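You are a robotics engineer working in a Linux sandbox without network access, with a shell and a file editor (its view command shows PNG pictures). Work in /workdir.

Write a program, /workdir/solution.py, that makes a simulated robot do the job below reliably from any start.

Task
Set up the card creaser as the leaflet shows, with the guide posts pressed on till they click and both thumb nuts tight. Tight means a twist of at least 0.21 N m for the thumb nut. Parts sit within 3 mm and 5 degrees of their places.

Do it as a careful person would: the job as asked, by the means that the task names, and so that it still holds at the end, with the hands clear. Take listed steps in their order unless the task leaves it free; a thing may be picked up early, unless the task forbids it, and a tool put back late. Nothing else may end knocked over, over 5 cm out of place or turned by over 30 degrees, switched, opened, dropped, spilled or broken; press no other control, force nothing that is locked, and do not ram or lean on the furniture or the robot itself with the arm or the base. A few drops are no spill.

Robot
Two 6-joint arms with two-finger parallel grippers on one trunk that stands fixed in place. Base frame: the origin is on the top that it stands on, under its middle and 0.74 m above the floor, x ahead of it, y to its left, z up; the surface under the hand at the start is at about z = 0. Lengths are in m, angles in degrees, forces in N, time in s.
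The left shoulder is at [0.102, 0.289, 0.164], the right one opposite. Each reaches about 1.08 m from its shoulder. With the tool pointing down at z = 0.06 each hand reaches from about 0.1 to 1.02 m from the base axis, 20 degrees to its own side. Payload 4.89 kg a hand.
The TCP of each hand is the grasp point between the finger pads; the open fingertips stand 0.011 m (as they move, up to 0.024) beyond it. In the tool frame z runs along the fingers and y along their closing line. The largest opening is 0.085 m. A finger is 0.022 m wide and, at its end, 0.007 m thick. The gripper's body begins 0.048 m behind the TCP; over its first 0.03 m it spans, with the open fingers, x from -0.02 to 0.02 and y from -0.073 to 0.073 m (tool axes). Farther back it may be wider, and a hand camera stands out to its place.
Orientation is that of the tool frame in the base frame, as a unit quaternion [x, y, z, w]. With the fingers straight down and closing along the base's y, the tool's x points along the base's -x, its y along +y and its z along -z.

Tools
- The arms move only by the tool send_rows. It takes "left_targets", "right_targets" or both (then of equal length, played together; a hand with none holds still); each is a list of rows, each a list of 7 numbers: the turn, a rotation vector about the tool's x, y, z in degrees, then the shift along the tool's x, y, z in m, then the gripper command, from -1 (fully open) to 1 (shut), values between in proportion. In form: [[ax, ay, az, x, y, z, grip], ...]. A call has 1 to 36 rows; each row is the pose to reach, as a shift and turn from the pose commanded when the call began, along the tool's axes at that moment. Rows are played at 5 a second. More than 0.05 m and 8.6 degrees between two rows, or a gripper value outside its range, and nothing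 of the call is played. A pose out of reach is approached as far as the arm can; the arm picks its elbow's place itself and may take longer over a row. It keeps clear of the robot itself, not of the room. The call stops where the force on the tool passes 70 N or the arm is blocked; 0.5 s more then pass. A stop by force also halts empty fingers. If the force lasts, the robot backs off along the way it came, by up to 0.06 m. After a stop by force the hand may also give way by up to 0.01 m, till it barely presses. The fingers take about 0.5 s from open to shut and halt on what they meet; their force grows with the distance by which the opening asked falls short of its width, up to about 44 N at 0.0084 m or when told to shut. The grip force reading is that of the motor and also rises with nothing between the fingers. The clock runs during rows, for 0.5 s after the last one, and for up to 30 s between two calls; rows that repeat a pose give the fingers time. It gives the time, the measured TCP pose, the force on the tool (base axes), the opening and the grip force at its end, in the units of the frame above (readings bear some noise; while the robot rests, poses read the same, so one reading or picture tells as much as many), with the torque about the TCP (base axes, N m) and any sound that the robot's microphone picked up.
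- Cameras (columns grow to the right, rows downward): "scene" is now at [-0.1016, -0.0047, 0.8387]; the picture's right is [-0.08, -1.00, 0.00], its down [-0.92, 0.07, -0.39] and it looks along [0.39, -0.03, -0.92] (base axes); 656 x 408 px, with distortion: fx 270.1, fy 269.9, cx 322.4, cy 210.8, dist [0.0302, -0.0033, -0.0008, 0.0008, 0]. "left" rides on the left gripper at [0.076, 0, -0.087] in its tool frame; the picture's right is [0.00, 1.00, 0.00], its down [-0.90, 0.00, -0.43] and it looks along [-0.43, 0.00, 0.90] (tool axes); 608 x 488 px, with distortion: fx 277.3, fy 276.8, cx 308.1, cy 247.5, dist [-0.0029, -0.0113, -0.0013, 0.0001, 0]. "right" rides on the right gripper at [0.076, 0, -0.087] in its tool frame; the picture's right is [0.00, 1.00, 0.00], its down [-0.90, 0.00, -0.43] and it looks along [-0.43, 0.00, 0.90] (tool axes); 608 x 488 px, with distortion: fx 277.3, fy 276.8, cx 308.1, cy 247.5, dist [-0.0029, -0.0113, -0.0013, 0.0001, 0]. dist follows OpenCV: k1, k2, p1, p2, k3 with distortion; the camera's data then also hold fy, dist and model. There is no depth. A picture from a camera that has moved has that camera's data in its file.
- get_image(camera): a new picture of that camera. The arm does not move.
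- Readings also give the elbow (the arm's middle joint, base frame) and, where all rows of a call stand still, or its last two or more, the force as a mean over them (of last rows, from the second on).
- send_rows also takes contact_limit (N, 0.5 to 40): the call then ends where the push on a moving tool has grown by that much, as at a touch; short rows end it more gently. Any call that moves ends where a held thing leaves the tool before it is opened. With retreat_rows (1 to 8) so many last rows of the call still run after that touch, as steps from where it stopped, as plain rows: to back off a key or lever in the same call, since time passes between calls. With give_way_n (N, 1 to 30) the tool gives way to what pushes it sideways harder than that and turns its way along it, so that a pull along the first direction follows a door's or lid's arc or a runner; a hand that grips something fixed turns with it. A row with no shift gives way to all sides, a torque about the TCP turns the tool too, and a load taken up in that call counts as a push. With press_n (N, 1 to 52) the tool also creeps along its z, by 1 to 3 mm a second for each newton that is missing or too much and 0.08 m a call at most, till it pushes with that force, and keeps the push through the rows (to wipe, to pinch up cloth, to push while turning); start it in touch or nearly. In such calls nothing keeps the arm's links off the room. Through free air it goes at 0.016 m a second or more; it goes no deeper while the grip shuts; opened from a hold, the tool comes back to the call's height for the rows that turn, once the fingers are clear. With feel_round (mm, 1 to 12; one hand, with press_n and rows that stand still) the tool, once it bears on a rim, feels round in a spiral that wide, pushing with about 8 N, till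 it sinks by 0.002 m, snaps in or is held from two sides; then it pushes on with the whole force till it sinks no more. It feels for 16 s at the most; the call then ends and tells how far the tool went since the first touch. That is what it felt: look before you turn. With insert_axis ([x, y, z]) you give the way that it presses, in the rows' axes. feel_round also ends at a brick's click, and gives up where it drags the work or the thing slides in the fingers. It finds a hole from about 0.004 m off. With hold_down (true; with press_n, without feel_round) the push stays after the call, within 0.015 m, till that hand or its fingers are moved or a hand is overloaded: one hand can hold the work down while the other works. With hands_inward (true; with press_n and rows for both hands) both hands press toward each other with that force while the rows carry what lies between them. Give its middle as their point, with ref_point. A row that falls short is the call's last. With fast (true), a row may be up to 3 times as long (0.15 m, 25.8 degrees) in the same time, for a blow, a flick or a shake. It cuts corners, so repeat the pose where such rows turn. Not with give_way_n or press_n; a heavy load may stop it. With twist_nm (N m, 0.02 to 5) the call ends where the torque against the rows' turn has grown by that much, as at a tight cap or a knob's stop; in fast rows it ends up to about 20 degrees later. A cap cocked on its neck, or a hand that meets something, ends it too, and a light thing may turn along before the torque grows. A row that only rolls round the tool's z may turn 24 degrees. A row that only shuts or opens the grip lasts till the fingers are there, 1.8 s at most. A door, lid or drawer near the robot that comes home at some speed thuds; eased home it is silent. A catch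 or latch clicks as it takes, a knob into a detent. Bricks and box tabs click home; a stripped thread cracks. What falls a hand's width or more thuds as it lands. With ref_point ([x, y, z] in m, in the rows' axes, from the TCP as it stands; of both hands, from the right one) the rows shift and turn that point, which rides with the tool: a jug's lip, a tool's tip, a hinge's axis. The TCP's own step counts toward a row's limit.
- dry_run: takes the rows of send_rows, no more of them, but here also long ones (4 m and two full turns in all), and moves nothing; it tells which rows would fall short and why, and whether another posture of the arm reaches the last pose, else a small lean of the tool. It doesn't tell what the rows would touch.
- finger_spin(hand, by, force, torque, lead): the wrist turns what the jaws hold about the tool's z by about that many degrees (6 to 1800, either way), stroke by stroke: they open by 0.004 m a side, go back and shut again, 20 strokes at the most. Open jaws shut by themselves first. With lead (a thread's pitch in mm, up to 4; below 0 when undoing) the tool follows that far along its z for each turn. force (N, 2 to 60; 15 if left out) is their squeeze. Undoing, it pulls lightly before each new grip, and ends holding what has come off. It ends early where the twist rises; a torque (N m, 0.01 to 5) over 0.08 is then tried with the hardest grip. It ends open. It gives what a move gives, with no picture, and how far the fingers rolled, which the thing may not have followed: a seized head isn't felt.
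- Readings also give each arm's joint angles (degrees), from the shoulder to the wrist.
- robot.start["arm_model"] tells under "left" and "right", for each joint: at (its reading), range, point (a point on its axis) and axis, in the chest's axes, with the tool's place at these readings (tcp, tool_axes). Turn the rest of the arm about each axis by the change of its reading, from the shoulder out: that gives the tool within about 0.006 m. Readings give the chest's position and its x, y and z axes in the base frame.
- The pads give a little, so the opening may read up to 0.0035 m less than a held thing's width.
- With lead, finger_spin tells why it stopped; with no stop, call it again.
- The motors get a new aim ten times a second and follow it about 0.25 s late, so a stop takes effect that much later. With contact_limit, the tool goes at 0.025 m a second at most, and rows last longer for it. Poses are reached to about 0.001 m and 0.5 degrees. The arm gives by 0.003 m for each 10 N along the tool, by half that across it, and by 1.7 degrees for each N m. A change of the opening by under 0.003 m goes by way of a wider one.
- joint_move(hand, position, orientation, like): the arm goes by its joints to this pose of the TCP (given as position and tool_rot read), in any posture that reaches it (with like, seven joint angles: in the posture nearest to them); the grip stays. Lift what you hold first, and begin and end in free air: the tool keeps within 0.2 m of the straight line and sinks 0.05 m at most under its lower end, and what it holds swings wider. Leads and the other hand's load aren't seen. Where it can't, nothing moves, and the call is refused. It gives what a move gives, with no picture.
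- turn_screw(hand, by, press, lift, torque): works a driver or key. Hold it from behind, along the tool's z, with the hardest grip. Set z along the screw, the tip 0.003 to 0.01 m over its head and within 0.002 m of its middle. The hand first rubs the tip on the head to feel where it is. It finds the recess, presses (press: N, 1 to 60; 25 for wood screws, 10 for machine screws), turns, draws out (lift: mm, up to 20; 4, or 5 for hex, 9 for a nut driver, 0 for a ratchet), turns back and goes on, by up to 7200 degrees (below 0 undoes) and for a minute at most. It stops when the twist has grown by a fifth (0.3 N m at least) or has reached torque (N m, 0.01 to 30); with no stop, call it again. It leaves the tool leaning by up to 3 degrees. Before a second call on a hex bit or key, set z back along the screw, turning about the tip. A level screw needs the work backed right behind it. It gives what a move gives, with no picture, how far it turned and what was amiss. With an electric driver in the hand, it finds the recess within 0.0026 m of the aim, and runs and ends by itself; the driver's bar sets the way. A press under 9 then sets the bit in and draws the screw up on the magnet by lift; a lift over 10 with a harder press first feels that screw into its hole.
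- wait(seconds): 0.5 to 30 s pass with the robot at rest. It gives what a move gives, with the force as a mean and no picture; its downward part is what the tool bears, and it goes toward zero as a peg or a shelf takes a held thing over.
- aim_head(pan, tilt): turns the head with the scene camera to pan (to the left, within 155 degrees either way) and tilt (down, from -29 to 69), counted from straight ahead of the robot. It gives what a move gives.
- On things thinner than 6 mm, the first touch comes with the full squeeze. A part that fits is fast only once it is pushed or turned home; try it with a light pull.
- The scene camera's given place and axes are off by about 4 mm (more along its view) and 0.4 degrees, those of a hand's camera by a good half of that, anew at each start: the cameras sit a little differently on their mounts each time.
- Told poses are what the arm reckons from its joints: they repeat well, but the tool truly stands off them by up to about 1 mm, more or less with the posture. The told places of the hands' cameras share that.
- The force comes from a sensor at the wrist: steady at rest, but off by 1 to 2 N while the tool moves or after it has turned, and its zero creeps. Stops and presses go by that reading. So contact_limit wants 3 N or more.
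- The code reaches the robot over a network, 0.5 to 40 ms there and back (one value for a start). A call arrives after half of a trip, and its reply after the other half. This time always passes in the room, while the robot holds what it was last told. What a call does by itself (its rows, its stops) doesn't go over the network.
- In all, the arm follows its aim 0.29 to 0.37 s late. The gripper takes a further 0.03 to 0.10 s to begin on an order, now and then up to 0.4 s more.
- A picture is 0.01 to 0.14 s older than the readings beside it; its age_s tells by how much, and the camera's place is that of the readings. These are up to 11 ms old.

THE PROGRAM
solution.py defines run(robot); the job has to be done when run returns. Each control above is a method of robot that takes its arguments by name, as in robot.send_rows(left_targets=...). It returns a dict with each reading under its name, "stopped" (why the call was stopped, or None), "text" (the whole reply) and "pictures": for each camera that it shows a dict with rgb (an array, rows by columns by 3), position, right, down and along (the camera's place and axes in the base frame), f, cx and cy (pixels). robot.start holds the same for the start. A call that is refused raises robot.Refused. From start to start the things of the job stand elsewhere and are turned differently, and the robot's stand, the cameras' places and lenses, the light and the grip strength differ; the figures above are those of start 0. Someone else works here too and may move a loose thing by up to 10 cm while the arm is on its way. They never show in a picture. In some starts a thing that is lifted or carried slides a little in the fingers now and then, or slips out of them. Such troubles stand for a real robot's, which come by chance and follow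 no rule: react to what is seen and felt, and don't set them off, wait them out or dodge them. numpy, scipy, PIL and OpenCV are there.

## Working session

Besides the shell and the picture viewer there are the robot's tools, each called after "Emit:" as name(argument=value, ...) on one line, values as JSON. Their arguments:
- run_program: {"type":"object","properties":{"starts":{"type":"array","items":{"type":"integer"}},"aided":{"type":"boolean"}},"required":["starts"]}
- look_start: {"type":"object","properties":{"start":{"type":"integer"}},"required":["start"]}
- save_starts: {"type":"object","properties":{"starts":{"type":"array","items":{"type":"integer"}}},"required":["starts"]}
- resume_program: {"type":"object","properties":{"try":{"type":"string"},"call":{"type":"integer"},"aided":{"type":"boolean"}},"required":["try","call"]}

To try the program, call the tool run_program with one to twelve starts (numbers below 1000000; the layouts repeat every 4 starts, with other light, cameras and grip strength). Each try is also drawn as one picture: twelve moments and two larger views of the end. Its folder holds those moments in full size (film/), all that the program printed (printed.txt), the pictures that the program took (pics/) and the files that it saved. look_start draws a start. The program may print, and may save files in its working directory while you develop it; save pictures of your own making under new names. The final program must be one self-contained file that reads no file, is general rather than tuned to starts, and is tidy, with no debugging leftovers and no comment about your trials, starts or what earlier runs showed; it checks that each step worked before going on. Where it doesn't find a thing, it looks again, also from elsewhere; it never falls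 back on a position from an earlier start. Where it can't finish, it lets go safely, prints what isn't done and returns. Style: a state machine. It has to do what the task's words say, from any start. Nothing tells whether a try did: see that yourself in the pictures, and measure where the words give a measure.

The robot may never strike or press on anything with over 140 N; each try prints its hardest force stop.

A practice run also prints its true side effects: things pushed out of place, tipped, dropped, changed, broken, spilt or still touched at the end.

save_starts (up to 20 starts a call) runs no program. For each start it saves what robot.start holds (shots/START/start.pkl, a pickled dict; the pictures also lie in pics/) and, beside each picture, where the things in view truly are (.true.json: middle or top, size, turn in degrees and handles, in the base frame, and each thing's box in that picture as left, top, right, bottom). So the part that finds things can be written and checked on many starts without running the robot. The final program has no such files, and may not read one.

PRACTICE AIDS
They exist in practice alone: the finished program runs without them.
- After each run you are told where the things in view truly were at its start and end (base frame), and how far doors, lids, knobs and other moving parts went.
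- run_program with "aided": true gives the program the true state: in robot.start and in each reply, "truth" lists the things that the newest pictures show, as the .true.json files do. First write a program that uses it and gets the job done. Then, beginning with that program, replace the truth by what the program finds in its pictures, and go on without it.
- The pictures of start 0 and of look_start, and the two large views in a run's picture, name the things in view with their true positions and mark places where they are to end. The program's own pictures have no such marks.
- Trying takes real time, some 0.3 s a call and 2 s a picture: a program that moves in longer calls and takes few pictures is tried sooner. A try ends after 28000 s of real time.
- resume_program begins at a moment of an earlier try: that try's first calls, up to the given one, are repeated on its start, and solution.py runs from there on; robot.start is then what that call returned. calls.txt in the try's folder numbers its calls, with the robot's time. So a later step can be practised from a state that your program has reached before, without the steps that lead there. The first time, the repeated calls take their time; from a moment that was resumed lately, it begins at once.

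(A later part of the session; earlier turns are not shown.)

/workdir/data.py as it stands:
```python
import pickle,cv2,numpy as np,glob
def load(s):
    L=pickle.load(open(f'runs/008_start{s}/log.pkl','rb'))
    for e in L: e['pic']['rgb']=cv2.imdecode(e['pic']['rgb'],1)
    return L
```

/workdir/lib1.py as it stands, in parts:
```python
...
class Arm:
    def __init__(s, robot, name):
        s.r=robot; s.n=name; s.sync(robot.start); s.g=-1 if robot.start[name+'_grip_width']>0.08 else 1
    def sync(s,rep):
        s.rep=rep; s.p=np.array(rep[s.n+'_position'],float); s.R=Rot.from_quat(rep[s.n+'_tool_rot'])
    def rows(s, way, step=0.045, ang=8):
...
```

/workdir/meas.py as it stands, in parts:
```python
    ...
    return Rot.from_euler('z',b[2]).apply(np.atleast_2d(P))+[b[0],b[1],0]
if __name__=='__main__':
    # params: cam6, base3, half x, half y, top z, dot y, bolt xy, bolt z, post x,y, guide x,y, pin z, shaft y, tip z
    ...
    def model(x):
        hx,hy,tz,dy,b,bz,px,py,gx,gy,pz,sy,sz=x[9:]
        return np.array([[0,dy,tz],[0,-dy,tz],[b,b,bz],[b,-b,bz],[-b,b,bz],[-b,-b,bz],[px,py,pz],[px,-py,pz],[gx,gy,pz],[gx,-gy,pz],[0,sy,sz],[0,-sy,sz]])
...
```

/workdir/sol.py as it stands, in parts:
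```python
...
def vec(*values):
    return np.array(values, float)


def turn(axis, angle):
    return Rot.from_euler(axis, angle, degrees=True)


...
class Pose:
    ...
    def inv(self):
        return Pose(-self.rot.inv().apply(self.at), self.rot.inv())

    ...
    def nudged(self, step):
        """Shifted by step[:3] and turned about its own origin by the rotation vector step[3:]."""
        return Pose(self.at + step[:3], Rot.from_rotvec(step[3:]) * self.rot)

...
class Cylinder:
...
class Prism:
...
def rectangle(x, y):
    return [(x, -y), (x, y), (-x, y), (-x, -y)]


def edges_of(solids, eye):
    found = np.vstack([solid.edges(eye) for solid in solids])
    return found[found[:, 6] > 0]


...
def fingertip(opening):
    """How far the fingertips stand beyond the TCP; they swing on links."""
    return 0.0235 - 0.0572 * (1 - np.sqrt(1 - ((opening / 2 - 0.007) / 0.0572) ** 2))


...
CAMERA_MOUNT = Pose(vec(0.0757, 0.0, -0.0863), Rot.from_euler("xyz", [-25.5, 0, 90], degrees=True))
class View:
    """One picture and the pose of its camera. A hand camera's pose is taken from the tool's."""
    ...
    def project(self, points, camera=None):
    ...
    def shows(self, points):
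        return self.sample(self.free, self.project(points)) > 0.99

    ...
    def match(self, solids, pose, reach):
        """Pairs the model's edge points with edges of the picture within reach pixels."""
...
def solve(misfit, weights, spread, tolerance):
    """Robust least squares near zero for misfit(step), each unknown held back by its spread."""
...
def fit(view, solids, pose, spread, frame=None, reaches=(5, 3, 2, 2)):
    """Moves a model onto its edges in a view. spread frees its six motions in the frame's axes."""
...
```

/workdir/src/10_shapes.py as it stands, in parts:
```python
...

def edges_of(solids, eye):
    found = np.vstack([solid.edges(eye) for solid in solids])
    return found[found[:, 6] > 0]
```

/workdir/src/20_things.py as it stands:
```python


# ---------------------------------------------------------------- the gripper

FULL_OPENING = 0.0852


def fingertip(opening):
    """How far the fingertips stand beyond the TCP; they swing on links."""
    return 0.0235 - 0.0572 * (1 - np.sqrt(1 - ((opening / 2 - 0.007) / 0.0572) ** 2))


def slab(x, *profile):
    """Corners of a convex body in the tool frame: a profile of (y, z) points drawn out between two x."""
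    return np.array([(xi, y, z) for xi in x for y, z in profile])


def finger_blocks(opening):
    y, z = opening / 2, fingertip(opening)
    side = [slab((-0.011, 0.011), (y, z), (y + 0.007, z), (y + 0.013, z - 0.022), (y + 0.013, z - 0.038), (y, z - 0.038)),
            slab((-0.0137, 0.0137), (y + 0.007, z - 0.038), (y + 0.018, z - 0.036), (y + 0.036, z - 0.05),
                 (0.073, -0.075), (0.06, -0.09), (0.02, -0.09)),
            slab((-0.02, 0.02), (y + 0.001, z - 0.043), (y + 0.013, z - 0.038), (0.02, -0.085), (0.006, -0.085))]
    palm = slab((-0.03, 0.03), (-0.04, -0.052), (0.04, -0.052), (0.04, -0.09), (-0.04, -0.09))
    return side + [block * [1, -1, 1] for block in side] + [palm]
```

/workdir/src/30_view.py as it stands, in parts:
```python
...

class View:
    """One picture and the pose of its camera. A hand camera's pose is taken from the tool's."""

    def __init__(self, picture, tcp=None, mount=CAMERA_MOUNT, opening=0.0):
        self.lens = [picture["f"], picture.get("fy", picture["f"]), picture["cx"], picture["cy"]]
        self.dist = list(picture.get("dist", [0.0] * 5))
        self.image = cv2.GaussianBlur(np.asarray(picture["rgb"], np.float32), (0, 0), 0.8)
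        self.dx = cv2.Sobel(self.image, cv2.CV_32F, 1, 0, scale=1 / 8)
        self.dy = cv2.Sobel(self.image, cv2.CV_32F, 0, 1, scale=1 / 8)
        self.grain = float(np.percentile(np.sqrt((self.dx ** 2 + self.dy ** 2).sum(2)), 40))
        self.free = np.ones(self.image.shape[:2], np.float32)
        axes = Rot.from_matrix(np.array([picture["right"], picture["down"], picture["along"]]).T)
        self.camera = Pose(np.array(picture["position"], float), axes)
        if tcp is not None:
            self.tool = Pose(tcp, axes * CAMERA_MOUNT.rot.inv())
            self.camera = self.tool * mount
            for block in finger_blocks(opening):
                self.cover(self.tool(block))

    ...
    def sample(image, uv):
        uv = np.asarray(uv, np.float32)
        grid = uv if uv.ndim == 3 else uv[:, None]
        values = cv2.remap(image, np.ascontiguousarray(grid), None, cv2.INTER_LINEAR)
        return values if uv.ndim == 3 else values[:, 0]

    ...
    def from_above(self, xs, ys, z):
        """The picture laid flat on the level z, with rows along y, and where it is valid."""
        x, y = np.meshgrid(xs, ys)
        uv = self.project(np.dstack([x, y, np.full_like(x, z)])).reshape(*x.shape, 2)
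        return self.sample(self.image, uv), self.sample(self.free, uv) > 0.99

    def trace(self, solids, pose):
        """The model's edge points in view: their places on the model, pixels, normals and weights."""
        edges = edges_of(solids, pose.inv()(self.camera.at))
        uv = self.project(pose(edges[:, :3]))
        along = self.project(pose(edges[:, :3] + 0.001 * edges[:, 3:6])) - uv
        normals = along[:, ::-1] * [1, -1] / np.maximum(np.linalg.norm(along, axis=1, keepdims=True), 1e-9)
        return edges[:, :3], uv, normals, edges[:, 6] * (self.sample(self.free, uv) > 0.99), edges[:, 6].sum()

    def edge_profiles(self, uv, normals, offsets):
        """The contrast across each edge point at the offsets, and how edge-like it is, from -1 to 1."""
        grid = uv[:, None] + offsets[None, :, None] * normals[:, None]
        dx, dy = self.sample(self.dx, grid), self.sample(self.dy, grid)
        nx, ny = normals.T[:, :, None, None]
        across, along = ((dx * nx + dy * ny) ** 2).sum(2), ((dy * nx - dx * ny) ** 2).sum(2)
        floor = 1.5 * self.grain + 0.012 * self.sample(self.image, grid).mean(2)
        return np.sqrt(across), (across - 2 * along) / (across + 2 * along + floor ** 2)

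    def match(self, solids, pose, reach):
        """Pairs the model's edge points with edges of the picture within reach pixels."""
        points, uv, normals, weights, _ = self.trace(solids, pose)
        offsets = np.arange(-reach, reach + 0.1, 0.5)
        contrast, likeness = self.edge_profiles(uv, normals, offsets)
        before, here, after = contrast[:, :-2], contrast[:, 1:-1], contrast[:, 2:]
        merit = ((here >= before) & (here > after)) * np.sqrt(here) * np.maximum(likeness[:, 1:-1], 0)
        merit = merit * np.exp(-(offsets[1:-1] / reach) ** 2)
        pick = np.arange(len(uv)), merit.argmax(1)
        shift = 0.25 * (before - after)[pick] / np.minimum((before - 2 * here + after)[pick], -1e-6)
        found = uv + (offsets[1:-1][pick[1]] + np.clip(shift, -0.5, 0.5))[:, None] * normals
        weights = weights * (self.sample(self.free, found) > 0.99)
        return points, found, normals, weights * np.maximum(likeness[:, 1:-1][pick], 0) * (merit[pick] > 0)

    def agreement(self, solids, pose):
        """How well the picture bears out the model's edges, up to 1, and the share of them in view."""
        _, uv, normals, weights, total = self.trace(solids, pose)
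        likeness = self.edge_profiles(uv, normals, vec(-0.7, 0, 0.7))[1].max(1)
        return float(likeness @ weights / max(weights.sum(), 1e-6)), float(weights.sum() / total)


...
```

View /workdir/v/a.png

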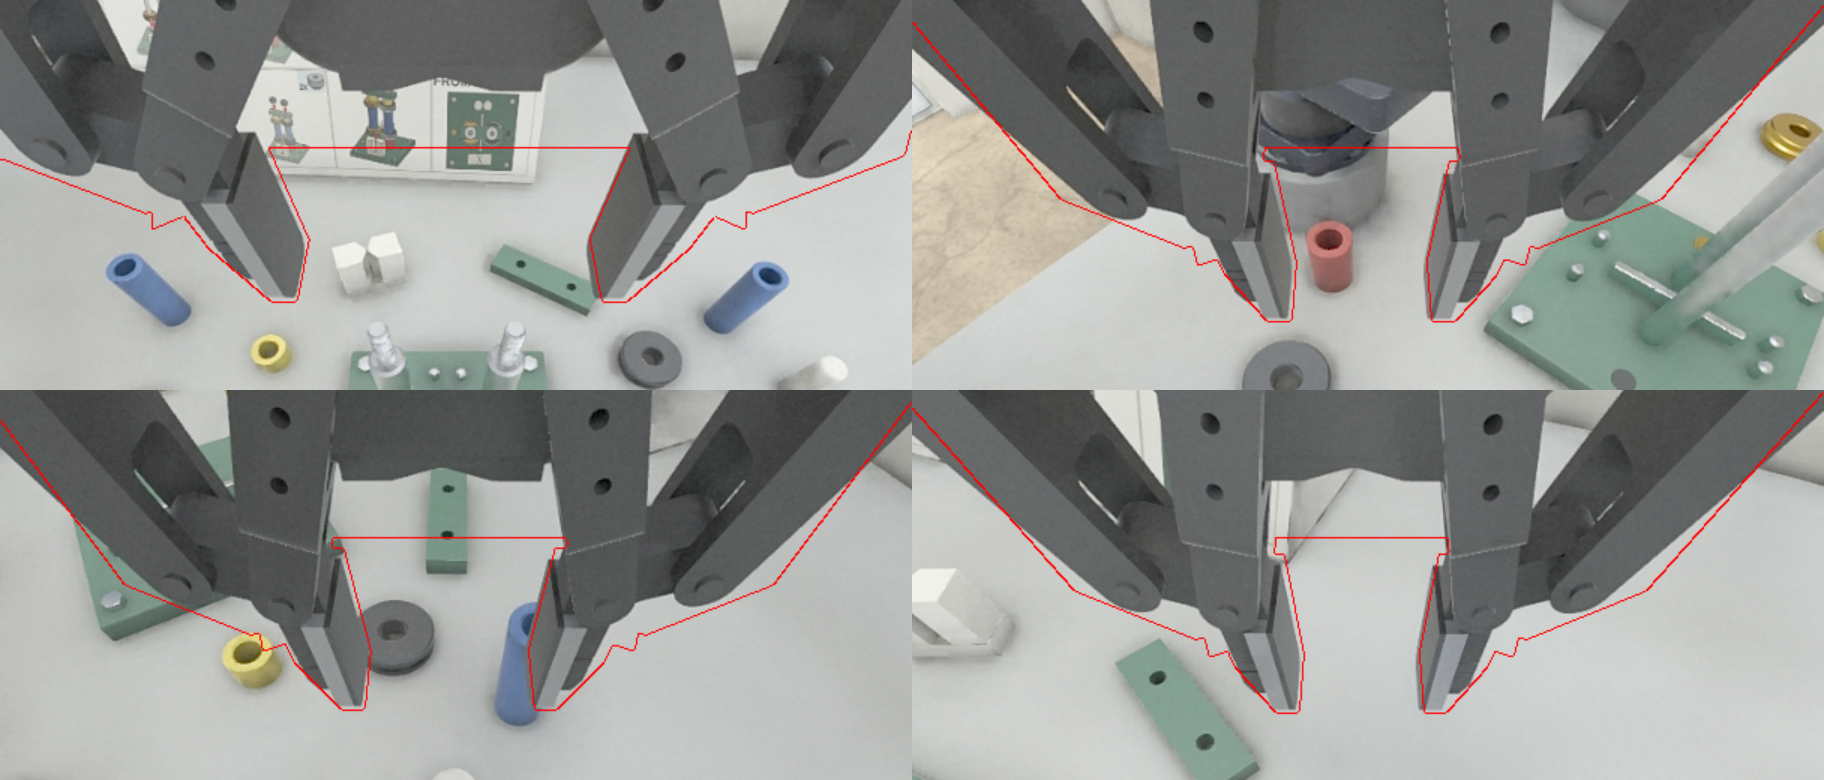

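```bash
cd /workdir && sed -i 's/palm = slab((-0.03, 0.03), (-0.04, -0.052)/palm = slab((-0.02, 0.014), (-0.04, -0.052)/' src/20_things.py && cat src/[0-9]*.py > sol.py && cat > dims.py <<'E'
from data import *
from sol import *
np.set_printoptions(precision=2,suppress=True,linewidth=170)
def plate(d):
    hx,tz,dy,dr,sy,sr,sz,tr,tt,br,bz,bx=d
    S=[Prism(rectangle(hx,hx),0,tz,((0,dy,dr),(0,-dy,dr)),(1,0,0))]
    for s in (1,-1):
        S+=[Cylinder(sr,0.09,sz,xy=(0,s*sy),weights=(1,1,0)),Cylinder(tr,sz+0.008,tt,xy=(0,s*sy),weights=(1,1,0))]
        S+=[Cylinder(br,tz,bz,xy=(k*bx,s*bx),weights=(.3,0,0)) for k in (1,-1)]
    return S
D0=np.array([.08,.014,.064,.0064,.0254,.008,.165,.004,.191,.0062,.019,.066])
if __name__=='__main__':
  out={}
  for s in range(1,9):
    L=load(s)
    for o,h in((0,'right'),(7,'left')):
        V=[View(e['pic'],np.array(e['rep'][h+'_position']),opening=e['rep'][h+'_grip_width']) for e in L[o:o+4]]
        base=Pose(vec(.245,.05,0)); mount=CAMERA_MOUNT; d=D0.copy()
        for reach in (10,8,5,3,2,2,2):
            M=[]
            for v in V:
                v.camera=v.tool*mount; M.append(v.match(plate(d),base,reach))
            def st(x): return base.nudged(np.r_[x[:2],0,0,0,x[2]]),mount.nudged(x[3:9])
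            def mis(x):
                b,m=st(x); r=[]
                for v,q in zip(V,M):
                    P=q[0]
                    if x[9:].any():
                        P2=edges_of(plate(d+x[9:]*.01),base.inv()(v.camera.at))[:,:3]
                        if len(P2)==len(P): P=P+(P2-P)*100
                    r.append(((v.project(b(P),v.tool*m)-q[1])*q[2]).sum(1))
                return np.concatenate(r)
            sp=np.r_[.01,.01,.1,[.003]*3,[.005]*3,np.ones(12)*(.002 if reach<3 else 0)]; sp[10]=0; sp[9]=0
            w=np.concatenate([q[3] for q in M]); x=solve(mis,w,sp,reach/4); base,mount=st(x); d=d+x[9:]
        r=mis(x); print(s,h[0],base.at[:2]*1000,'%.2f'%base.yaw,(mount.at-CAMERA_MOUNT.at)*1000,np.degrees((mount.rot*CAMERA_MOUNT.rot.inv()).as_rotvec()),d[2:]*1000,'%.2f'%np.median(abs(r[w>.3])))
        out[s,h]=(base,mount)
        if s==2 and o==0:
            ims=[]
            for v,q in zip(V,M):
                im=cv2.resize(v.image.astype(np.uint8),None,fx=4,fy=4,interpolation=cv2.INTER_CUBIC)
                for u,f,w_ in zip(v.project(base(q[0])),q[1],q[3]):
                    cv2.circle(im,tuple(np.round(u*4+1.5).astype(int)),1,(255,0,0),-1)
                    if w_>.1: cv2.circle(im,tuple(np.round(f*4+1.5).astype(int)),1,(0,0,255),-1)
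                ims.append(im[::-1,::-1,::-1][680:1560,800:1600])
            cv2.imwrite('v/a.png',np.vstack([np.hstack(ims[:2]),np.hstack(ims[2:])]))
  pickle.dump(out,open('cal.pkl','wb'))
E
time python3 dims.py
```

```text
1 r [244.88  50.05] 0.04 [-0.6  -1.66 -0.16] [-0.37 -0.25 -0.06] [ 63.81   6.94  25.47   7.87 164.09   3.99 189.51   6.1   20.55  65.57] 0.44
1 l [245.05  50.86] 0.20 [-0.66  0.8   0.33] [-0.06 -0.3  -0.04] [ 64.05   6.94  25.64   7.98 163.75   4.05 188.72   5.99  20.08  65.9 ] 0.23
2 r [244.73  50.18] -0.03 [ 0.6  -1.07 -2.69] [ 0.05  0.01 -0.14] [ 63.99   6.97  25.57   7.94 164.02   4.1  188.88   6.02  19.84  65.9 ] 0.61
2 l [244.69  50.62] 0.01 [-4.08  1.32 -1.36] [0.31 0.23 0.13] [ 62.7    4.66  24.07   7.39 168.17   3.68 195.3    5.94  21.22  65.83] 1.36
3 r [245.13  49.64] 0.16 [-2.61  1.01  1.41] [0.32 0.2  0.04] [ 62.76   4.9   24.15   7.53 167.4    3.94 195.16   5.95  21.04  65.74] 0.39
3 l [244.96  50.38] -0.05 [0.47 2.19 5.9 ] [ 0.74 -0.8  -0.08] [ 64.11   5.71  24.91   7.65 161.18   3.99 188.61   6.09  20.06  66.16] 0.87
4 r [244.16  50.24] -0.40 [-4.44  0.97  2.61] [-0.02 -0.01  0.55] [ 64.01   6.99  25.49   7.96 164.57   4.02 189.52   6.02  20.05  65.84] 0.35
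4 l [244.67  50.69] -0.70 [-0.05 -0.04 -1.65] [-0.11 -0.4   0.58] [ 64.02   6.97  25.57   7.91 164.26   3.93 189.52   6.    19.91  65.88] 0.35
5 r [245.52  49.26] -0.31 [ 1.69 -0.89 -4.34] [-0.15 -0.13  0.19] [ 63.95   6.94  25.5    7.9  164.89   4.03 189.71   5.97  20.12  65.81] 0.29
5 l [245.06  49.41] 0.07 [-0.31  1.16  1.11] [ 0.08 -0.31  0.08] [ 63.97   6.95  25.53   7.94 164.4    4.06 189.27   5.97  19.81  65.87] 0.34
6 r [245.04  49.22] 0.42 [-3.    1.94  4.39] [ 0.19  0.07 -0.41] [ 62.75   5.15  24.23   7.54 167.82   3.83 195.31   6.13  20.75  65.92] 0.44
6 l [244.94  49.79] -0.12 [-0.52  1.48  6.04] [ 0.43 -0.96  0.13] [ 64.09   5.08  25.13   7.65 163.52   3.97 191.41   6.2   18.64  66.65] 0.45
7 r [244.85  51.35] -0.58 [ 3.66  0.05 -1.31] [-0.14 -0.33  0.5 ] [ 64.06   6.97  25.28   7.89 164.21   3.75 189.97   5.66  19.37  65.77] 0.31
7 l [244.61  50.11] 0.14 [-2.5  -0.26 -2.51] [0.04 0.11 0.01] [ 64.01   6.94  25.35   7.84 165.36   3.93 190.24   5.7   19.52  65.75] 0.25
8 r [245.1  50.2] -0.17 [-4.72 -0.26  6.54] [ 0.41 -0.1  -0.01] [ 62.7    5.38  24.22   7.55 167.43   3.85 195.08   6.08  20.89  65.76] 0.40
8 l [244.83  50.03] -0.27 [-3.54  1.22  3.52] [0.11 0.02 0.06] [ 62.82   4.93  24.19   7.49 167.59   3.75 194.86   5.8   21.5   65.69] 1.50
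real	0m6.018s
user	0m5.935s
sys	0m0.246s
```

View /workdir/v/a.png

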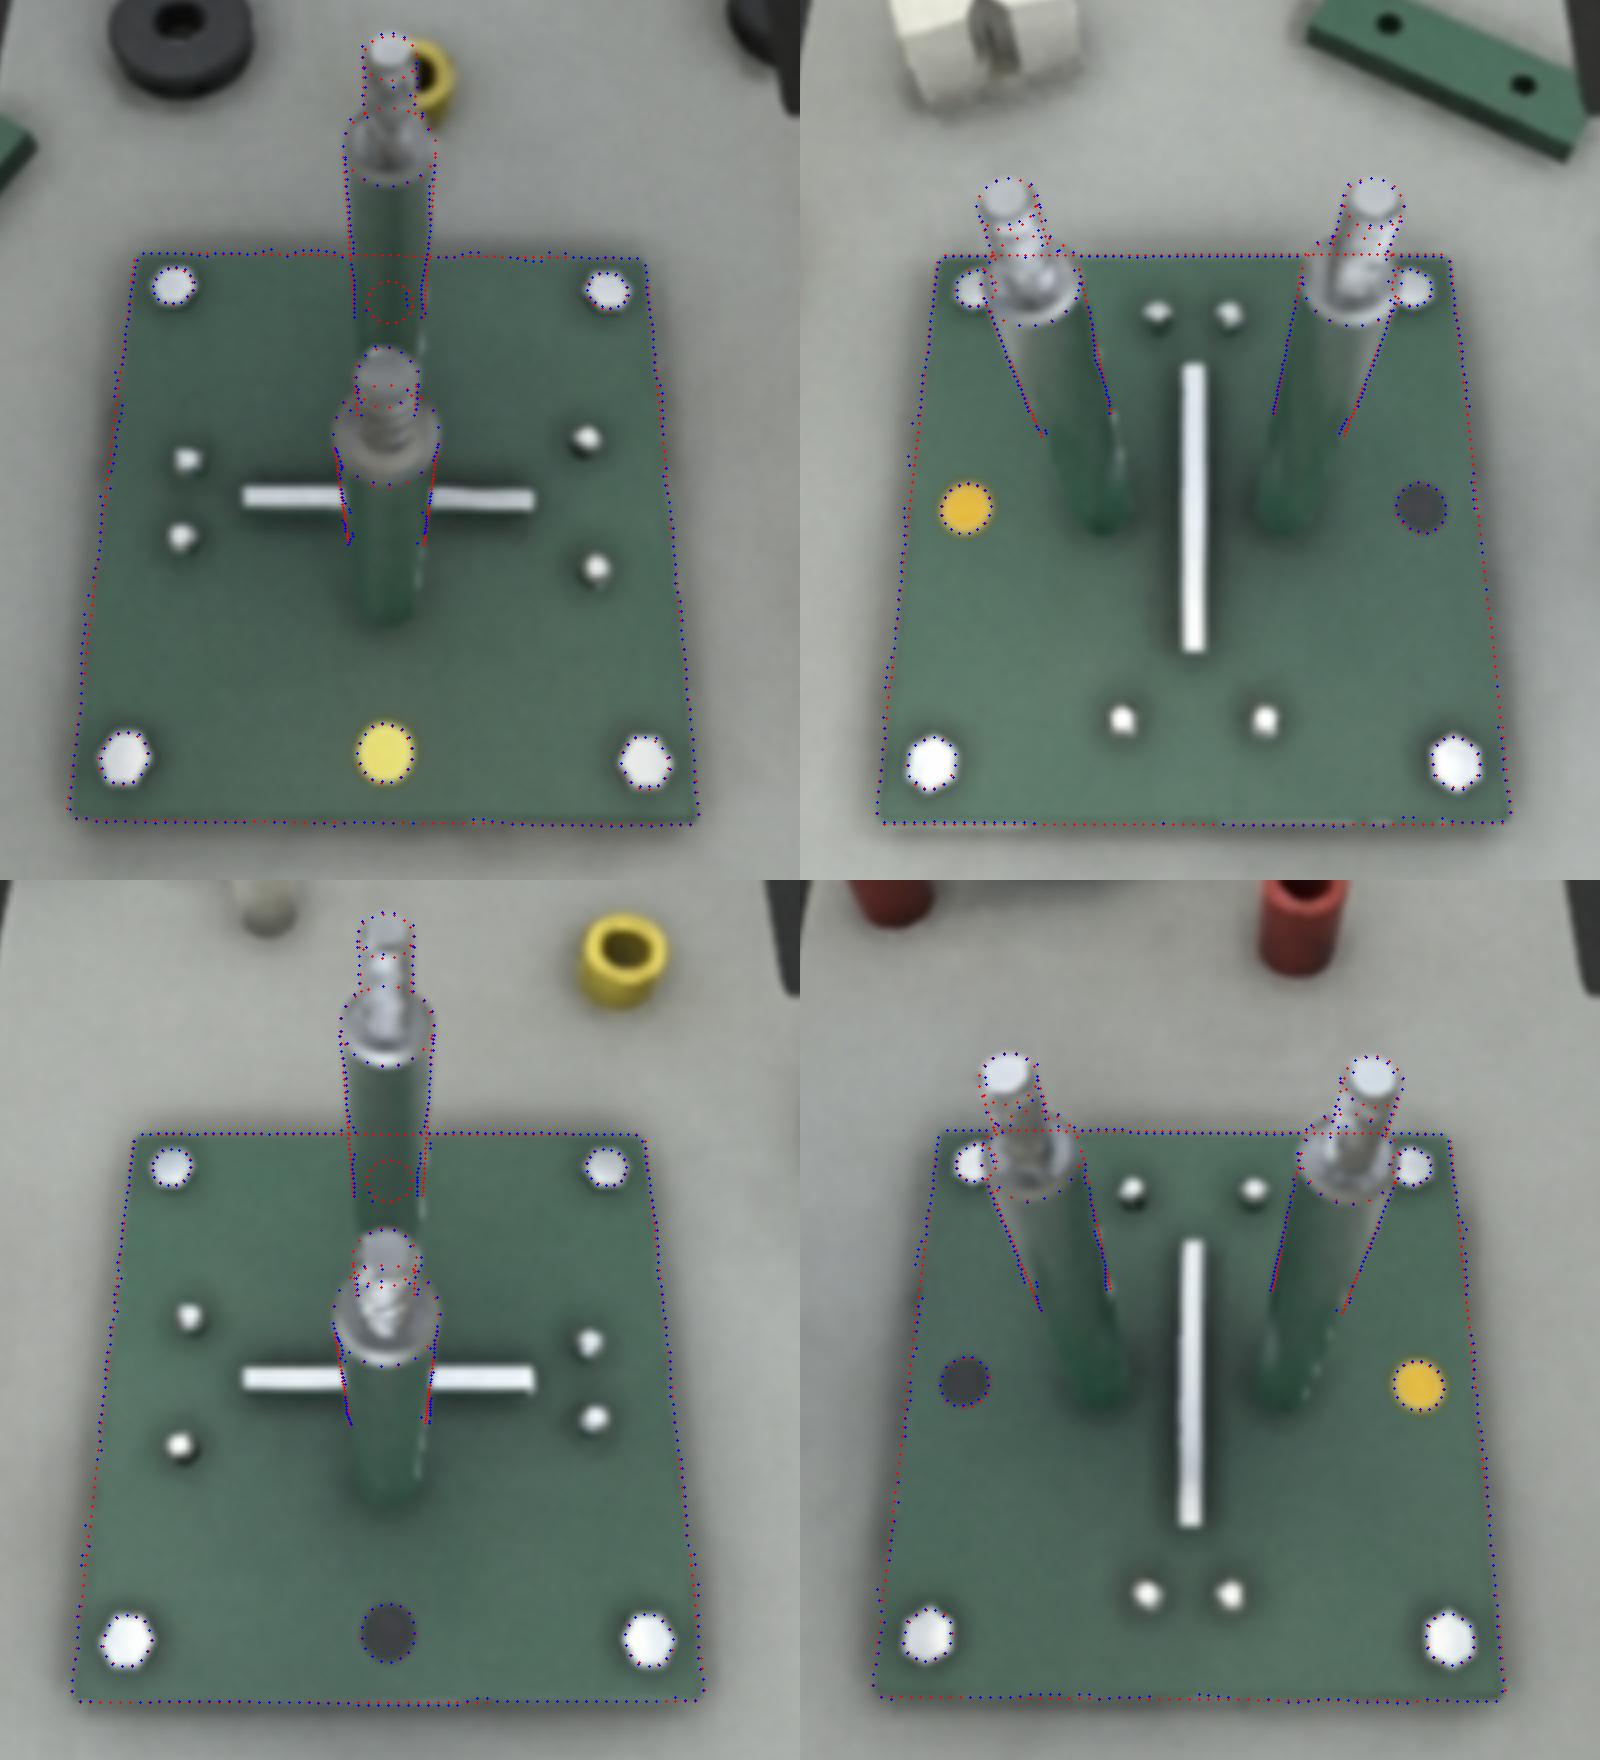

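```bash
cd /workdir && cat > dims2.py <<'E'
from data import *
from sol import *
from dims import plate
import sys
np.set_printoptions(precision=2,suppress=True,linewidth=170)
D=np.array([.08,.014,.064,.007,.0255,.008,.1643,.004,.1895,.006,.020,.0659])
PL=plate(D)
def pads(w):
    z=fingertip(w)
    return [Prism([(x,s*(w/2+.002)+y) for x,y in rectangle(.011,.002)],z-.037,z,weights=(0,1,1)) for s in (1,-1)]
out={}
for s in range(1,9):
    L=load(s)
    for o,h in((0,'right'),(7,'left')):
        V=[View(e['pic'],np.array(e['rep'][h+'_position']),opening=e['rep'][h+'_grip_width']) for e in L[o:o+4]]
        base=Pose(vec(.245,.05,0)); mount=CAMERA_MOUNT
        for reach in (10,8,5,3,2,2):
            M=[]
            for v in V:
                v.camera=v.tool*mount; M.append(v.match(PL,base,reach))
            def st(x): return base.nudged(np.r_[x[:2],0,0,0,x[2]]),mount.nudged(x[3:9])
            def mis(x):
                b,m=st(x)
                return np.concatenate([((v.project(b(q[0]),v.tool*m)-q[1])*q[2]).sum(1) for v,q in zip(V,M)])
            w=np.concatenate([q[3] for q in M]); x=solve(mis,w,np.r_[.01,.01,.1,[.002]*3,[.004]*3],reach/4); base,mount=st(x)
        r=mis(x); out[s,h]=(base,mount)
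        per=[]
        for v in V:
            v.camera=v.tool*mount; per.append((fit(v,PL,base,[.002,.002,0,0,0,0],reaches=(2,2)).at-base.at)[:2]*1000)
        v=V[1]; v.free[:]=1
        p=v.tool.inv()*fit(v,pads(.0852),v.tool,[.002,.002,.002,0,0,0],v.tool.rot,reaches=(6,4,3,2,2))
        print(s,h[0],base.at[:2]*1000,'%.2f'%base.yaw,(mount.at-CAMERA_MOUNT.at)*1000,np.degrees((mount.rot*CAMERA_MOUNT.rot.inv()).as_rotvec()),'%.2f'%np.median(abs(r[w>.3])),'pad',p.at*1000,np.round(np.ravel(per),1))
pickle.dump(out,open('cal.pkl','wb'))
E
time python3 dims2.py
```

```text
1 r [244.87  50.07] -0.00 [-0.48 -1.57 -0.29] [-0.37 -0.26 -0.02] 0.30 pad [ 2.43 -0.03 -0.54] [-0.1  0.  -0.   0.1  0.1  0.1  0.1 -0.2]
1 l [245.04  50.86] 0.19 [-1.16  0.82  0.18] [-0.06 -0.21 -0.04] 0.23 pad [ 0.93  0.05 -1.39] [ 0.  -0.1  0.   0.1 -0.  -0.1  0.   0. ]
2 r [244.73  50.18] -0.09 [ 0.39 -0.98 -2.78] [ 0.05  0.04 -0.08] 0.32 pad [ 0.55  0.13 -0.72] [-0.1 -0.  -0.1  0.1  0.1  0.1  0.1 -0.1]
2 l [244.71  50.69] -0.09 [2.13 1.09 0.33] [ 0.3  -0.9   0.04] 0.49 pad [2.14 0.53 4.69] [-0.1  0.1 -0.1  0.1  0.1 -0.1  0.  -0.1]
3 r [245.13  49.63] 0.14 [3.01 0.96 3.16] [ 0.35 -0.83 -0.01] 0.44 pad [ 1.54 -0.15  5.52] [-0.1  0.2  0.4 -0.  -0.1 -0.1  0.  -0.1]
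3 l [244.97  50.45] -0.09 [2.35 2.01 6.06] [ 0.67 -1.14 -0.06] 0.47 pad [1.81 0.52 6.15] [-0.1 -0.1  0.2 -0.1  0.1  0.3 -0.1  0. ]
4 r [244.16  50.25] -0.17 [-4.28  0.68  2.65] [-0.02 -0.04  0.32] 0.24 pad [ 0.68 -0.01 -1.01] [-0.1 -0.1 -0.1  0.1  0.1  0.1  0.  -0.1]
4 l [244.66  50.67] -0.49 [-0.1  -0.37 -1.68] [-0.12 -0.39  0.36] 0.25 pad [ 0.92 -0.19 -1.63] [-0.   0.1  0.1 -0.  -0.1  0.1  0.1 -0.1]
5 r [245.53  49.27] -0.25 [ 2.07 -0.97 -4.21] [-0.15 -0.2   0.13] 0.19 pad [ 0.6  -0.06 -1.16] [-0.  -0.1  0.   0.  -0.   0.   0.1  0. ]
5 l [245.06  49.4 ] 0.10 [-0.31  1.11  1.08] [ 0.08 -0.31  0.04] 0.22 pad [ 0.7   0.03 -0.37] [-0.  -0.1 -0.   0.   0.  -0.2  0.   0.1]
6 r [244.97  48.9 ] 0.36 [1.17 2.09 5.46] [ 0.14 -0.69 -0.24] 0.52 pad [1.59 0.44 3.23] [-0.1  0.   0.2  0.2  0.  -0.2  0.3 -0.3]
6 l [244.89  49.86] -0.07 [-0.42  1.03  5.52] [ 0.34 -0.96  0.08] 0.53 pad [1.66 0.54 0.67] [ 0.  -0.5  0.3 -0.   0.1  0.2 -0.5  0.1]
7 r [244.86  51.31] -0.38 [ 3.97 -0.32 -1.33] [-0.16 -0.38  0.3 ] 0.24 pad [ 0.62 -0.12 -0.67] [-0.1  0.3  0.1 -0.1 -0.   0.1  0.  -0.2]
7 l [244.6  50.1] 0.14 [-1.68 -0.28 -2.34] [ 0.03 -0.03  0.01] 0.19 pad [ 0.62  0.02 -1.46] [-0.  -0.   0.  -0.1  0.   0.2 -0.1 -0. ]
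8 r [245.06  50.02] -0.26 [ 0.57 -0.53  7.54] [ 0.32 -1.04  0.01] 0.57 pad [0.52 0.23 4.32] [-0.  -0.1  0.2  0.3  0.  -0.1 -0.1 -0. ]
8 l [244.8   50.08] -0.48 [2.18 1.14 4.23] [ 0.07 -0.99  0.06] 0.53 pad [0.47 0.34 4.14] [ 0.1  0.2  0.2  0.1 -0.   0.2 -0.3 -0.2]
real	0m3.966s
user	0m3.949s
sys	0m0.152s
```

```bash
cd /workdir && cat > /tmp/m.py <<'E'
import sys; sys.path.insert(0,'/workdir')
from data import *
from sol import *
from dims import plate
D=np.array([.08,.014,.064,.007,.0255,.008,.1643,.004,.1895,.006,.020,.0659]); PL=plate(D)
C=pickle.load(open('cal.pkl','rb')); ims=[]
for s,h,i in((3,'right',1),(8,'left',8)):
    e=load(s)[i]; base,mount=C[s,h]
    v=View(e['pic'],np.array(e['rep'][h+'_position']),mount,opening=e['rep'][h+'_grip_width']); q=v.match(PL,base,2)
    im=cv2.resize(v.image.astype(np.uint8),None,fx=4,fy=4,interpolation=cv2.INTER_CUBIC)
    for u in v.project(base(q[0])): cv2.circle(im,tuple(np.round(u*4+1.5).astype(int)),2,(255,0,0),-1)
    ims.append(im[::-1,::-1,::-1][780:1560,800:1600])
cv2.imwrite('v/a.png',np.hstack(ims))
E
python3 /tmp/m.py
```

```text
(no output)
```

View /workdir/v/a.png

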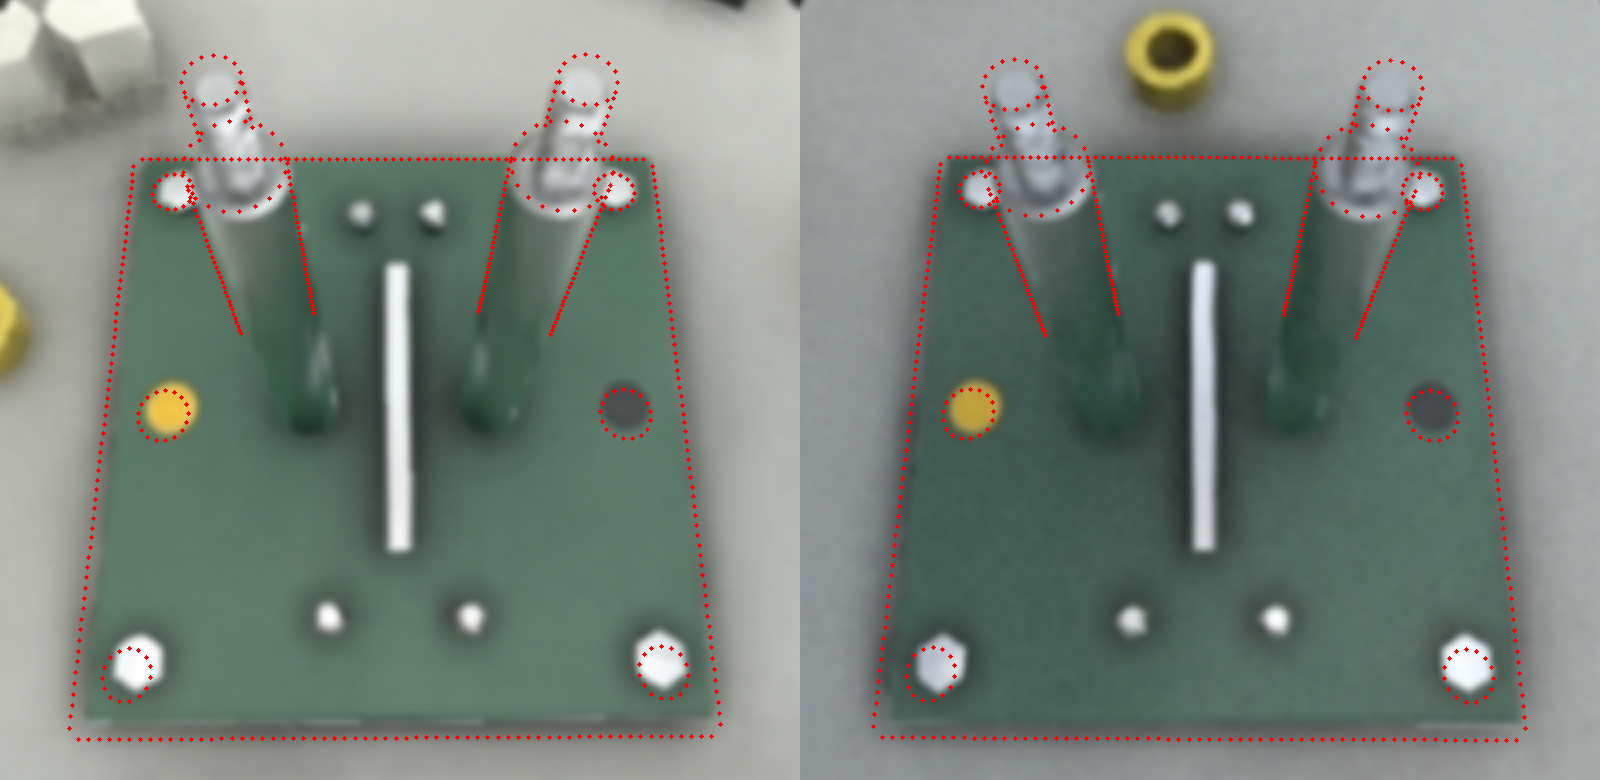

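```bash
cd /workdir && python3 - <<'E'
import re
s=open('src/10_shapes.py').read()
s=s[:s.index('def edges_of')]+'''BY_SHADE, BY_COLOUR = vec(1.0, 0.25, 0.3), vec(0.45, 1.0, 0.7)


@dataclass
class Model:
    solids: list
    gains: np.ndarray                   # how much brightness, red-green and yellow-blue count for its edges

    def edges(self, eye):
        found = np.vstack([solid.edges(eye) for solid in self.solids])
        return found[found[:, 6] > 0]
'''
open('src/10_shapes.py','w').write(s)
s=open('src/30_view.py').read()
s=s.replace('''        self.dx = cv2.Sobel(self.image, cv2.CV_32F, 1, 0, scale=1 / 8)
        self.dy = cv2.Sobel(self.image, cv2.CV_32F, 0, 1, scale=1 / 8)
        self.grain = float(np.percentile(np.sqrt((self.dx ** 2 + self.dy ** 2).sum(2)), 40))
''','''        self.tones = self.image @ TONES.T
        self.dx, self.dy = slopes_of(self.tones)
        self.grain = np.percentile(np.hypot(self.dx, self.dy), 40, axis=(0, 1))
''')
s=s.replace('''

class View:''','''TONES = np.float32([[1 / 3, 1 / 3, 1 / 3], [1, -1, 0], [0.5, 0.5, -1]])


def slopes_of(image):
    return [cv2.Sobel(image, cv2.CV_32F, i, 1 - i, scale=1 / 8) for i in (1, 0)]


class View:''',1)
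s=s.replace("edges_of(solids, pose","model.edges(pose").replace('solids','model')
s=s.replace("def edge_profiles(self, uv, normals, offsets)","def edge_profiles(self, model, uv, normals, offsets)").replace("self.edge_profiles(uv","self.edge_profiles(model, uv")
s=s.replace("dx, dy = self.sample(self.dx, grid), self.sample(self.dy, grid)","dx, dy = self.sample(self.dx, grid) * model.gains, self.sample(self.dy, grid) * model.gains")
s=s.replace("floor = 1.5 * self.grain + 0.012 * self.sample(self.image, grid).mean(2)","floor = self.noise_floor(model, self.sample(self.tones, grid))")
s=s.replace('''    def edge_profiles(''','''    def noise_floor(self, model, tones):
        return 1.5 * np.linalg.norm(self.grain * model.gains) + 0.007 * tones[..., 0]

    def edge_profiles(''')
s=s.replace("* np.sqrt(here) *","* here *").replace("return self.sample(self.image, uv), self.sample(self.free","return self.sample(self.tones, uv), self.sample(self.free")
open('src/30_view.py','w').write(s)
E
cat src/[0-9]*.py > sol.py; cat > dims2.py <<'E'
from data import *
from sol import *
import sys
np.set_printoptions(precision=2,suppress=True,linewidth=170)
FLAT=Model([Prism(rectangle(.08,.08),0,.014,((0,.064,.007),(0,-.064,.007)),(.5,0,0))]+[Cylinder(.006,.014,.02,xy=(a*.0659,b*.0659),weights=(1,0,0)) for a in(1,-1) for b in (1,-1)],BY_COLOUR)
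SH=Model([c for s in (1,-1) for c in (Cylinder(.008,.11,.1643,xy=(0,s*.0255),weights=(1,.5,0)),Cylinder(.004,.175,.1895,xy=(0,s*.0255),weights=(1,1,0)))],BY_COLOUR)
def pads(w):
    z=fingertip(w)
    return Model([Prism([(x,s*(w/2+.002)+y) for x,y in rectangle(.011,.002)],z-.037,z,weights=(0,1,1)) for s in (1,-1)],BY_SHADE)
out={}
if __name__=='__main__':
  for s in range(1,9):
    L=load(s)
    for o,h in((0,'right'),(7,'left')):
        V=[View(e['pic'],np.array(e['rep'][h+'_position']),opening=e['rep'][h+'_grip_width']) for e in L[o:o+4]]
        base=Pose(vec(.245,.05,0)); mount=CAMERA_MOUNT
        for reach,ms in [(10,[FLAT]),(6,[FLAT]),(3,[FLAT])]+[(r,[FLAT,SH]) for r in (5,3,2,2)]:
            M=[]
            for v in V:
                v.camera=v.tool*mount; M+=[(v,v.match(m,base,reach)) for m in ms]
            def st(x): return base.nudged(np.r_[x[:2],0,0,0,x[2]]),mount.nudged(x[3:9])
            def mis(x):
                b,m=st(x)
                return np.concatenate([((v.project(b(q[0]),v.tool*m)-q[1])*q[2]).sum(1) for v,q in M])
            w=np.concatenate([q[3] for v,q in M]); x=solve(mis,w,np.r_[.01,.01,.1,[.002]*3,[.002]*3],reach/4); base,mount=st(x)
        r=mis(x); out[s,h]=(base,mount)
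        for v in V: v.camera=v.tool*mount
        v=V[1]; ag=v.agreement(FLAT,base)[0],v.agreement(SH,base)[0]; v.free[:]=1
        ps=[(v.tool.inv()*fit(v,pads(.0852),v.tool,[.002,.002,.002,0,0,0],v.tool.rot,reaches=(6,4,3,2,2))).at*1000 for v in V if v.free.fill(1) is None]
        print(s,h[0],base.at[:2]*1000,'%.2f'%base.yaw,(mount.at-CAMERA_MOUNT.at)*1000,np.degrees((mount.rot*CAMERA_MOUNT.rot.inv()).as_rotvec()),'%.2f'%np.median(abs(r[w>.3])),np.array(ag),'pad',np.median(ps,0),np.std(ps,0))
        if s==2 and o==0:
            v=V[0]; im=cv2.resize((255*(v.image/255)**.55).astype(np.uint8),None,fx=4,fy=4,interpolation=cv2.INTER_CUBIC)
            for u in v.trace(pads(.0852),v.tool)[1]: cv2.circle(im,tuple(np.round(u*4+1.5).astype(int)),2,(255,0,0),-1)
            cv2.imwrite('v/a.png',im[::-1,::-1,::-1][250:900,400:2000])
  pickle.dump(out,open('cal.pkl','wb'))
E
time python3 dims2.py
```

```text
1 r [244.86  50.02] -0.02 [-0.06 -1.56 -1.13] [-0.37 -0.28 -0.01] 0.19 [0.81 0.45] pad [ 1.02  0.01 -1.48] [0.02 0.01 0.01]
1 l [245.03  50.88] 0.12 [-1.06  0.84 -0.19] [-0.07 -0.21 -0.  ] 0.13 [0.84 0.57] pad [ 1.04  0.04 -1.69] [0.02 0.01 0.06]
2 r [244.7  50.1] -0.15 [ 0.72 -0.92 -3.34] [ 0.04  0.01 -0.01] 0.17 [0.83 0.55] pad [ 0.79  0.1  -1.36] [0.02 0.01 0.04]
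2 l [244.66  50.59] 0.01 [ 2.02 -0.03 -7.22] [-0.13 -0.21  0.04] 0.21 [0.84 0.5 ] pad [ 0.92  0.11 -2.  ] [0.07 0.01 0.03]
3 r [245.22  49.63] 0.17 [ 2.69  0.03 -4.31] [-0.02 -0.12  0.01] 0.18 [0.85 0.58] pad [ 0.84 -0.03 -0.96] [0.02 0.02 0.03]
3 l [245.    50.33] -0.15 [ 1.62  0.15 -3.1 ] [-0.01 -0.36  0.  ] 0.20 [0.84 0.46] pad [ 0.99  0.03 -1.94] [0.08 0.03 0.05]
4 r [244.12  50.25] 0.09 [-4.03  0.35  2.06] [-0.02 -0.05  0.05] 0.18 [0.82 0.51] pad [ 0.92  0.1  -1.62] [0.02 0.02 0.03]
4 l [244.64  50.68] -0.19 [ 0.1  -0.76 -2.16] [-0.13 -0.41  0.06] 0.20 [0.84 0.56] pad [ 1.11 -0.04 -2.03] [0.05 0.01 0.02]
5 r [245.52  49.26] -0.13 [ 2.3  -1.15 -4.61] [-0.16 -0.22  0.02] 0.16 [0.85 0.6 ] pad [ 0.82 -0.01 -1.62] [0.04 0.03 0.03]
5 l [245.04  49.39] 0.14 [-0.08  1.06  0.67] [ 0.07 -0.33  0.  ] 0.17 [0.84 0.6 ] pad [ 0.89  0.07 -0.8 ] [0.01 0.02 0.06]
6 r [244.96  49.07] 0.08 [ 2.35  1.92 -0.4 ] [-0.04 -0.32 -0.05] 0.26 [0.83 0.46] pad [ 1.19  0.19 -2.09] [0.05 0.03 0.07]
6 l [244.9  49.8] -0.02 [-0.76 -1.04 -4.31] [-0.39 -0.23  0.01] 0.29 [0.81 0.43] pad [ 1.16  0.01 -1.9 ] [0.78 0.02 0.05]
7 r [244.86  51.27] -0.12 [ 4.11 -0.65 -1.69] [-0.15 -0.39  0.02] 0.27 [0.83 0.65] pad [ 0.8   0.03 -0.95] [0.03 0.01 0.02]
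7 l [244.62  50.06] 0.13 [-1.41 -0.26 -2.65] [ 0.04 -0.07  0.  ] 0.18 [0.85 0.58] pad [ 0.87  0.07 -1.72] [0.05 0.02 0.07]
8 r [245.09  50.34] -0.14 [ 0.21 -1.15  1.63] [ 0.12 -0.44 -0.02] 0.19 [0.81 0.54] pad [ 0.92 -0.02 -0.88] [0.02 0.01 0.02]
8 l [244.78  50.06] -0.21 [ 1.85  0.03 -2.07] [-0.28 -0.32 -0.01] 0.22 [0.81 0.51] pad [ 1.03 -0.09 -1.23] [0.02 0.01 0.04]
real	0m5.400s
user	0m4.914s
sys	0m0.356s
```

View /workdir/v/a.png

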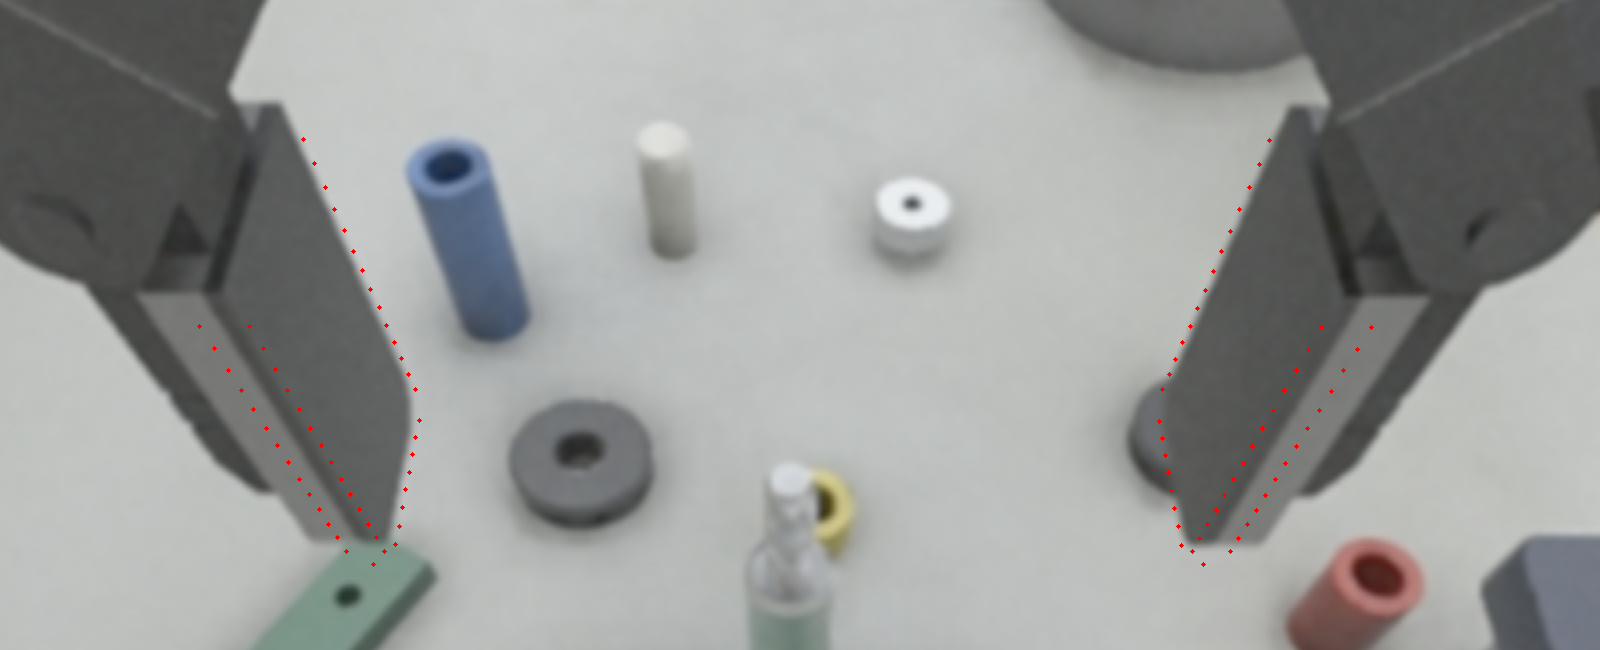

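```bash
cd /workdir && cat > dims3.py <<'E'
from data import *
from sol import *
np.set_printoptions(precision=2,suppress=True,linewidth=170)
C=pickle.load(open('cal.pkl','rb'))
def views():
    for s in range(1,9):
        for i,e in enumerate(load(s)):
            h=e['cam']; yield s,i,View(e['pic'],np.array(e['rep'][h+'_position']),C[s,h][1],opening=e['rep'][h+'_grip_width']),e['truth']
if __name__=='__main__':
    acc={}
    for s,i,v,T in views():
        for t in T:
            if t['name']=='leaflet': continue
            c=np.array(t['centre']); h=t['size'][2]
            if not v.shows([[c[0]+a,c[1]+b,h] for a in(-.02,.02) for b in (-.02,.02)]).all(): continue
            d=np.linalg.norm(v.camera.at-[c[0],c[1],h])
            if d>0.33: continue
            R=turn('z',t['yaw']); g=np.arange(-.06,.06001,.0003); x,y=np.meshgrid(g,g)
            P=R.apply(np.c_[x.ravel(),y.ravel(),np.full(x.size,h)])+[c[0],c[1],0]
            acc.setdefault(t['name'],[]).append((d,v.sample(v.image,v.project(P).reshape(*x.shape,2))))
    ims=[]
    for k,A in acc.items():
        A.sort(key=lambda q:q[0]); im=np.mean([a[1] for a in A[:6]],0).astype(np.uint8); im=cv2.resize(im,None,fx=1.5,fy=1.5)
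        for m in range(-60,61,5):
            p=int(round((m+60)*5+.25)); cv2.line(im,(p,0),(p,12 if m%10==0 else 6),(255,0,0)); cv2.line(im,(0,p),(12 if m%10==0 else 6,p),(255,0,0))
        ims.append(im[...,::-1]); print(k,len(A))
    cv2.imwrite('v/a.png',np.vstack([np.hstack(ims[i:i+3]) for i in (0,3,6)]))
E
time python3 dims3.py
```

```text
yellow spacer 47
red spacer 36
bridge bar 9
grooved wheel 18
guide post 17
ridged wheel 16
card guide 16
thumb nut 10
blue spacer 13
real	0m5.217s
user	0m9.015s
sys	0m0.836s
```

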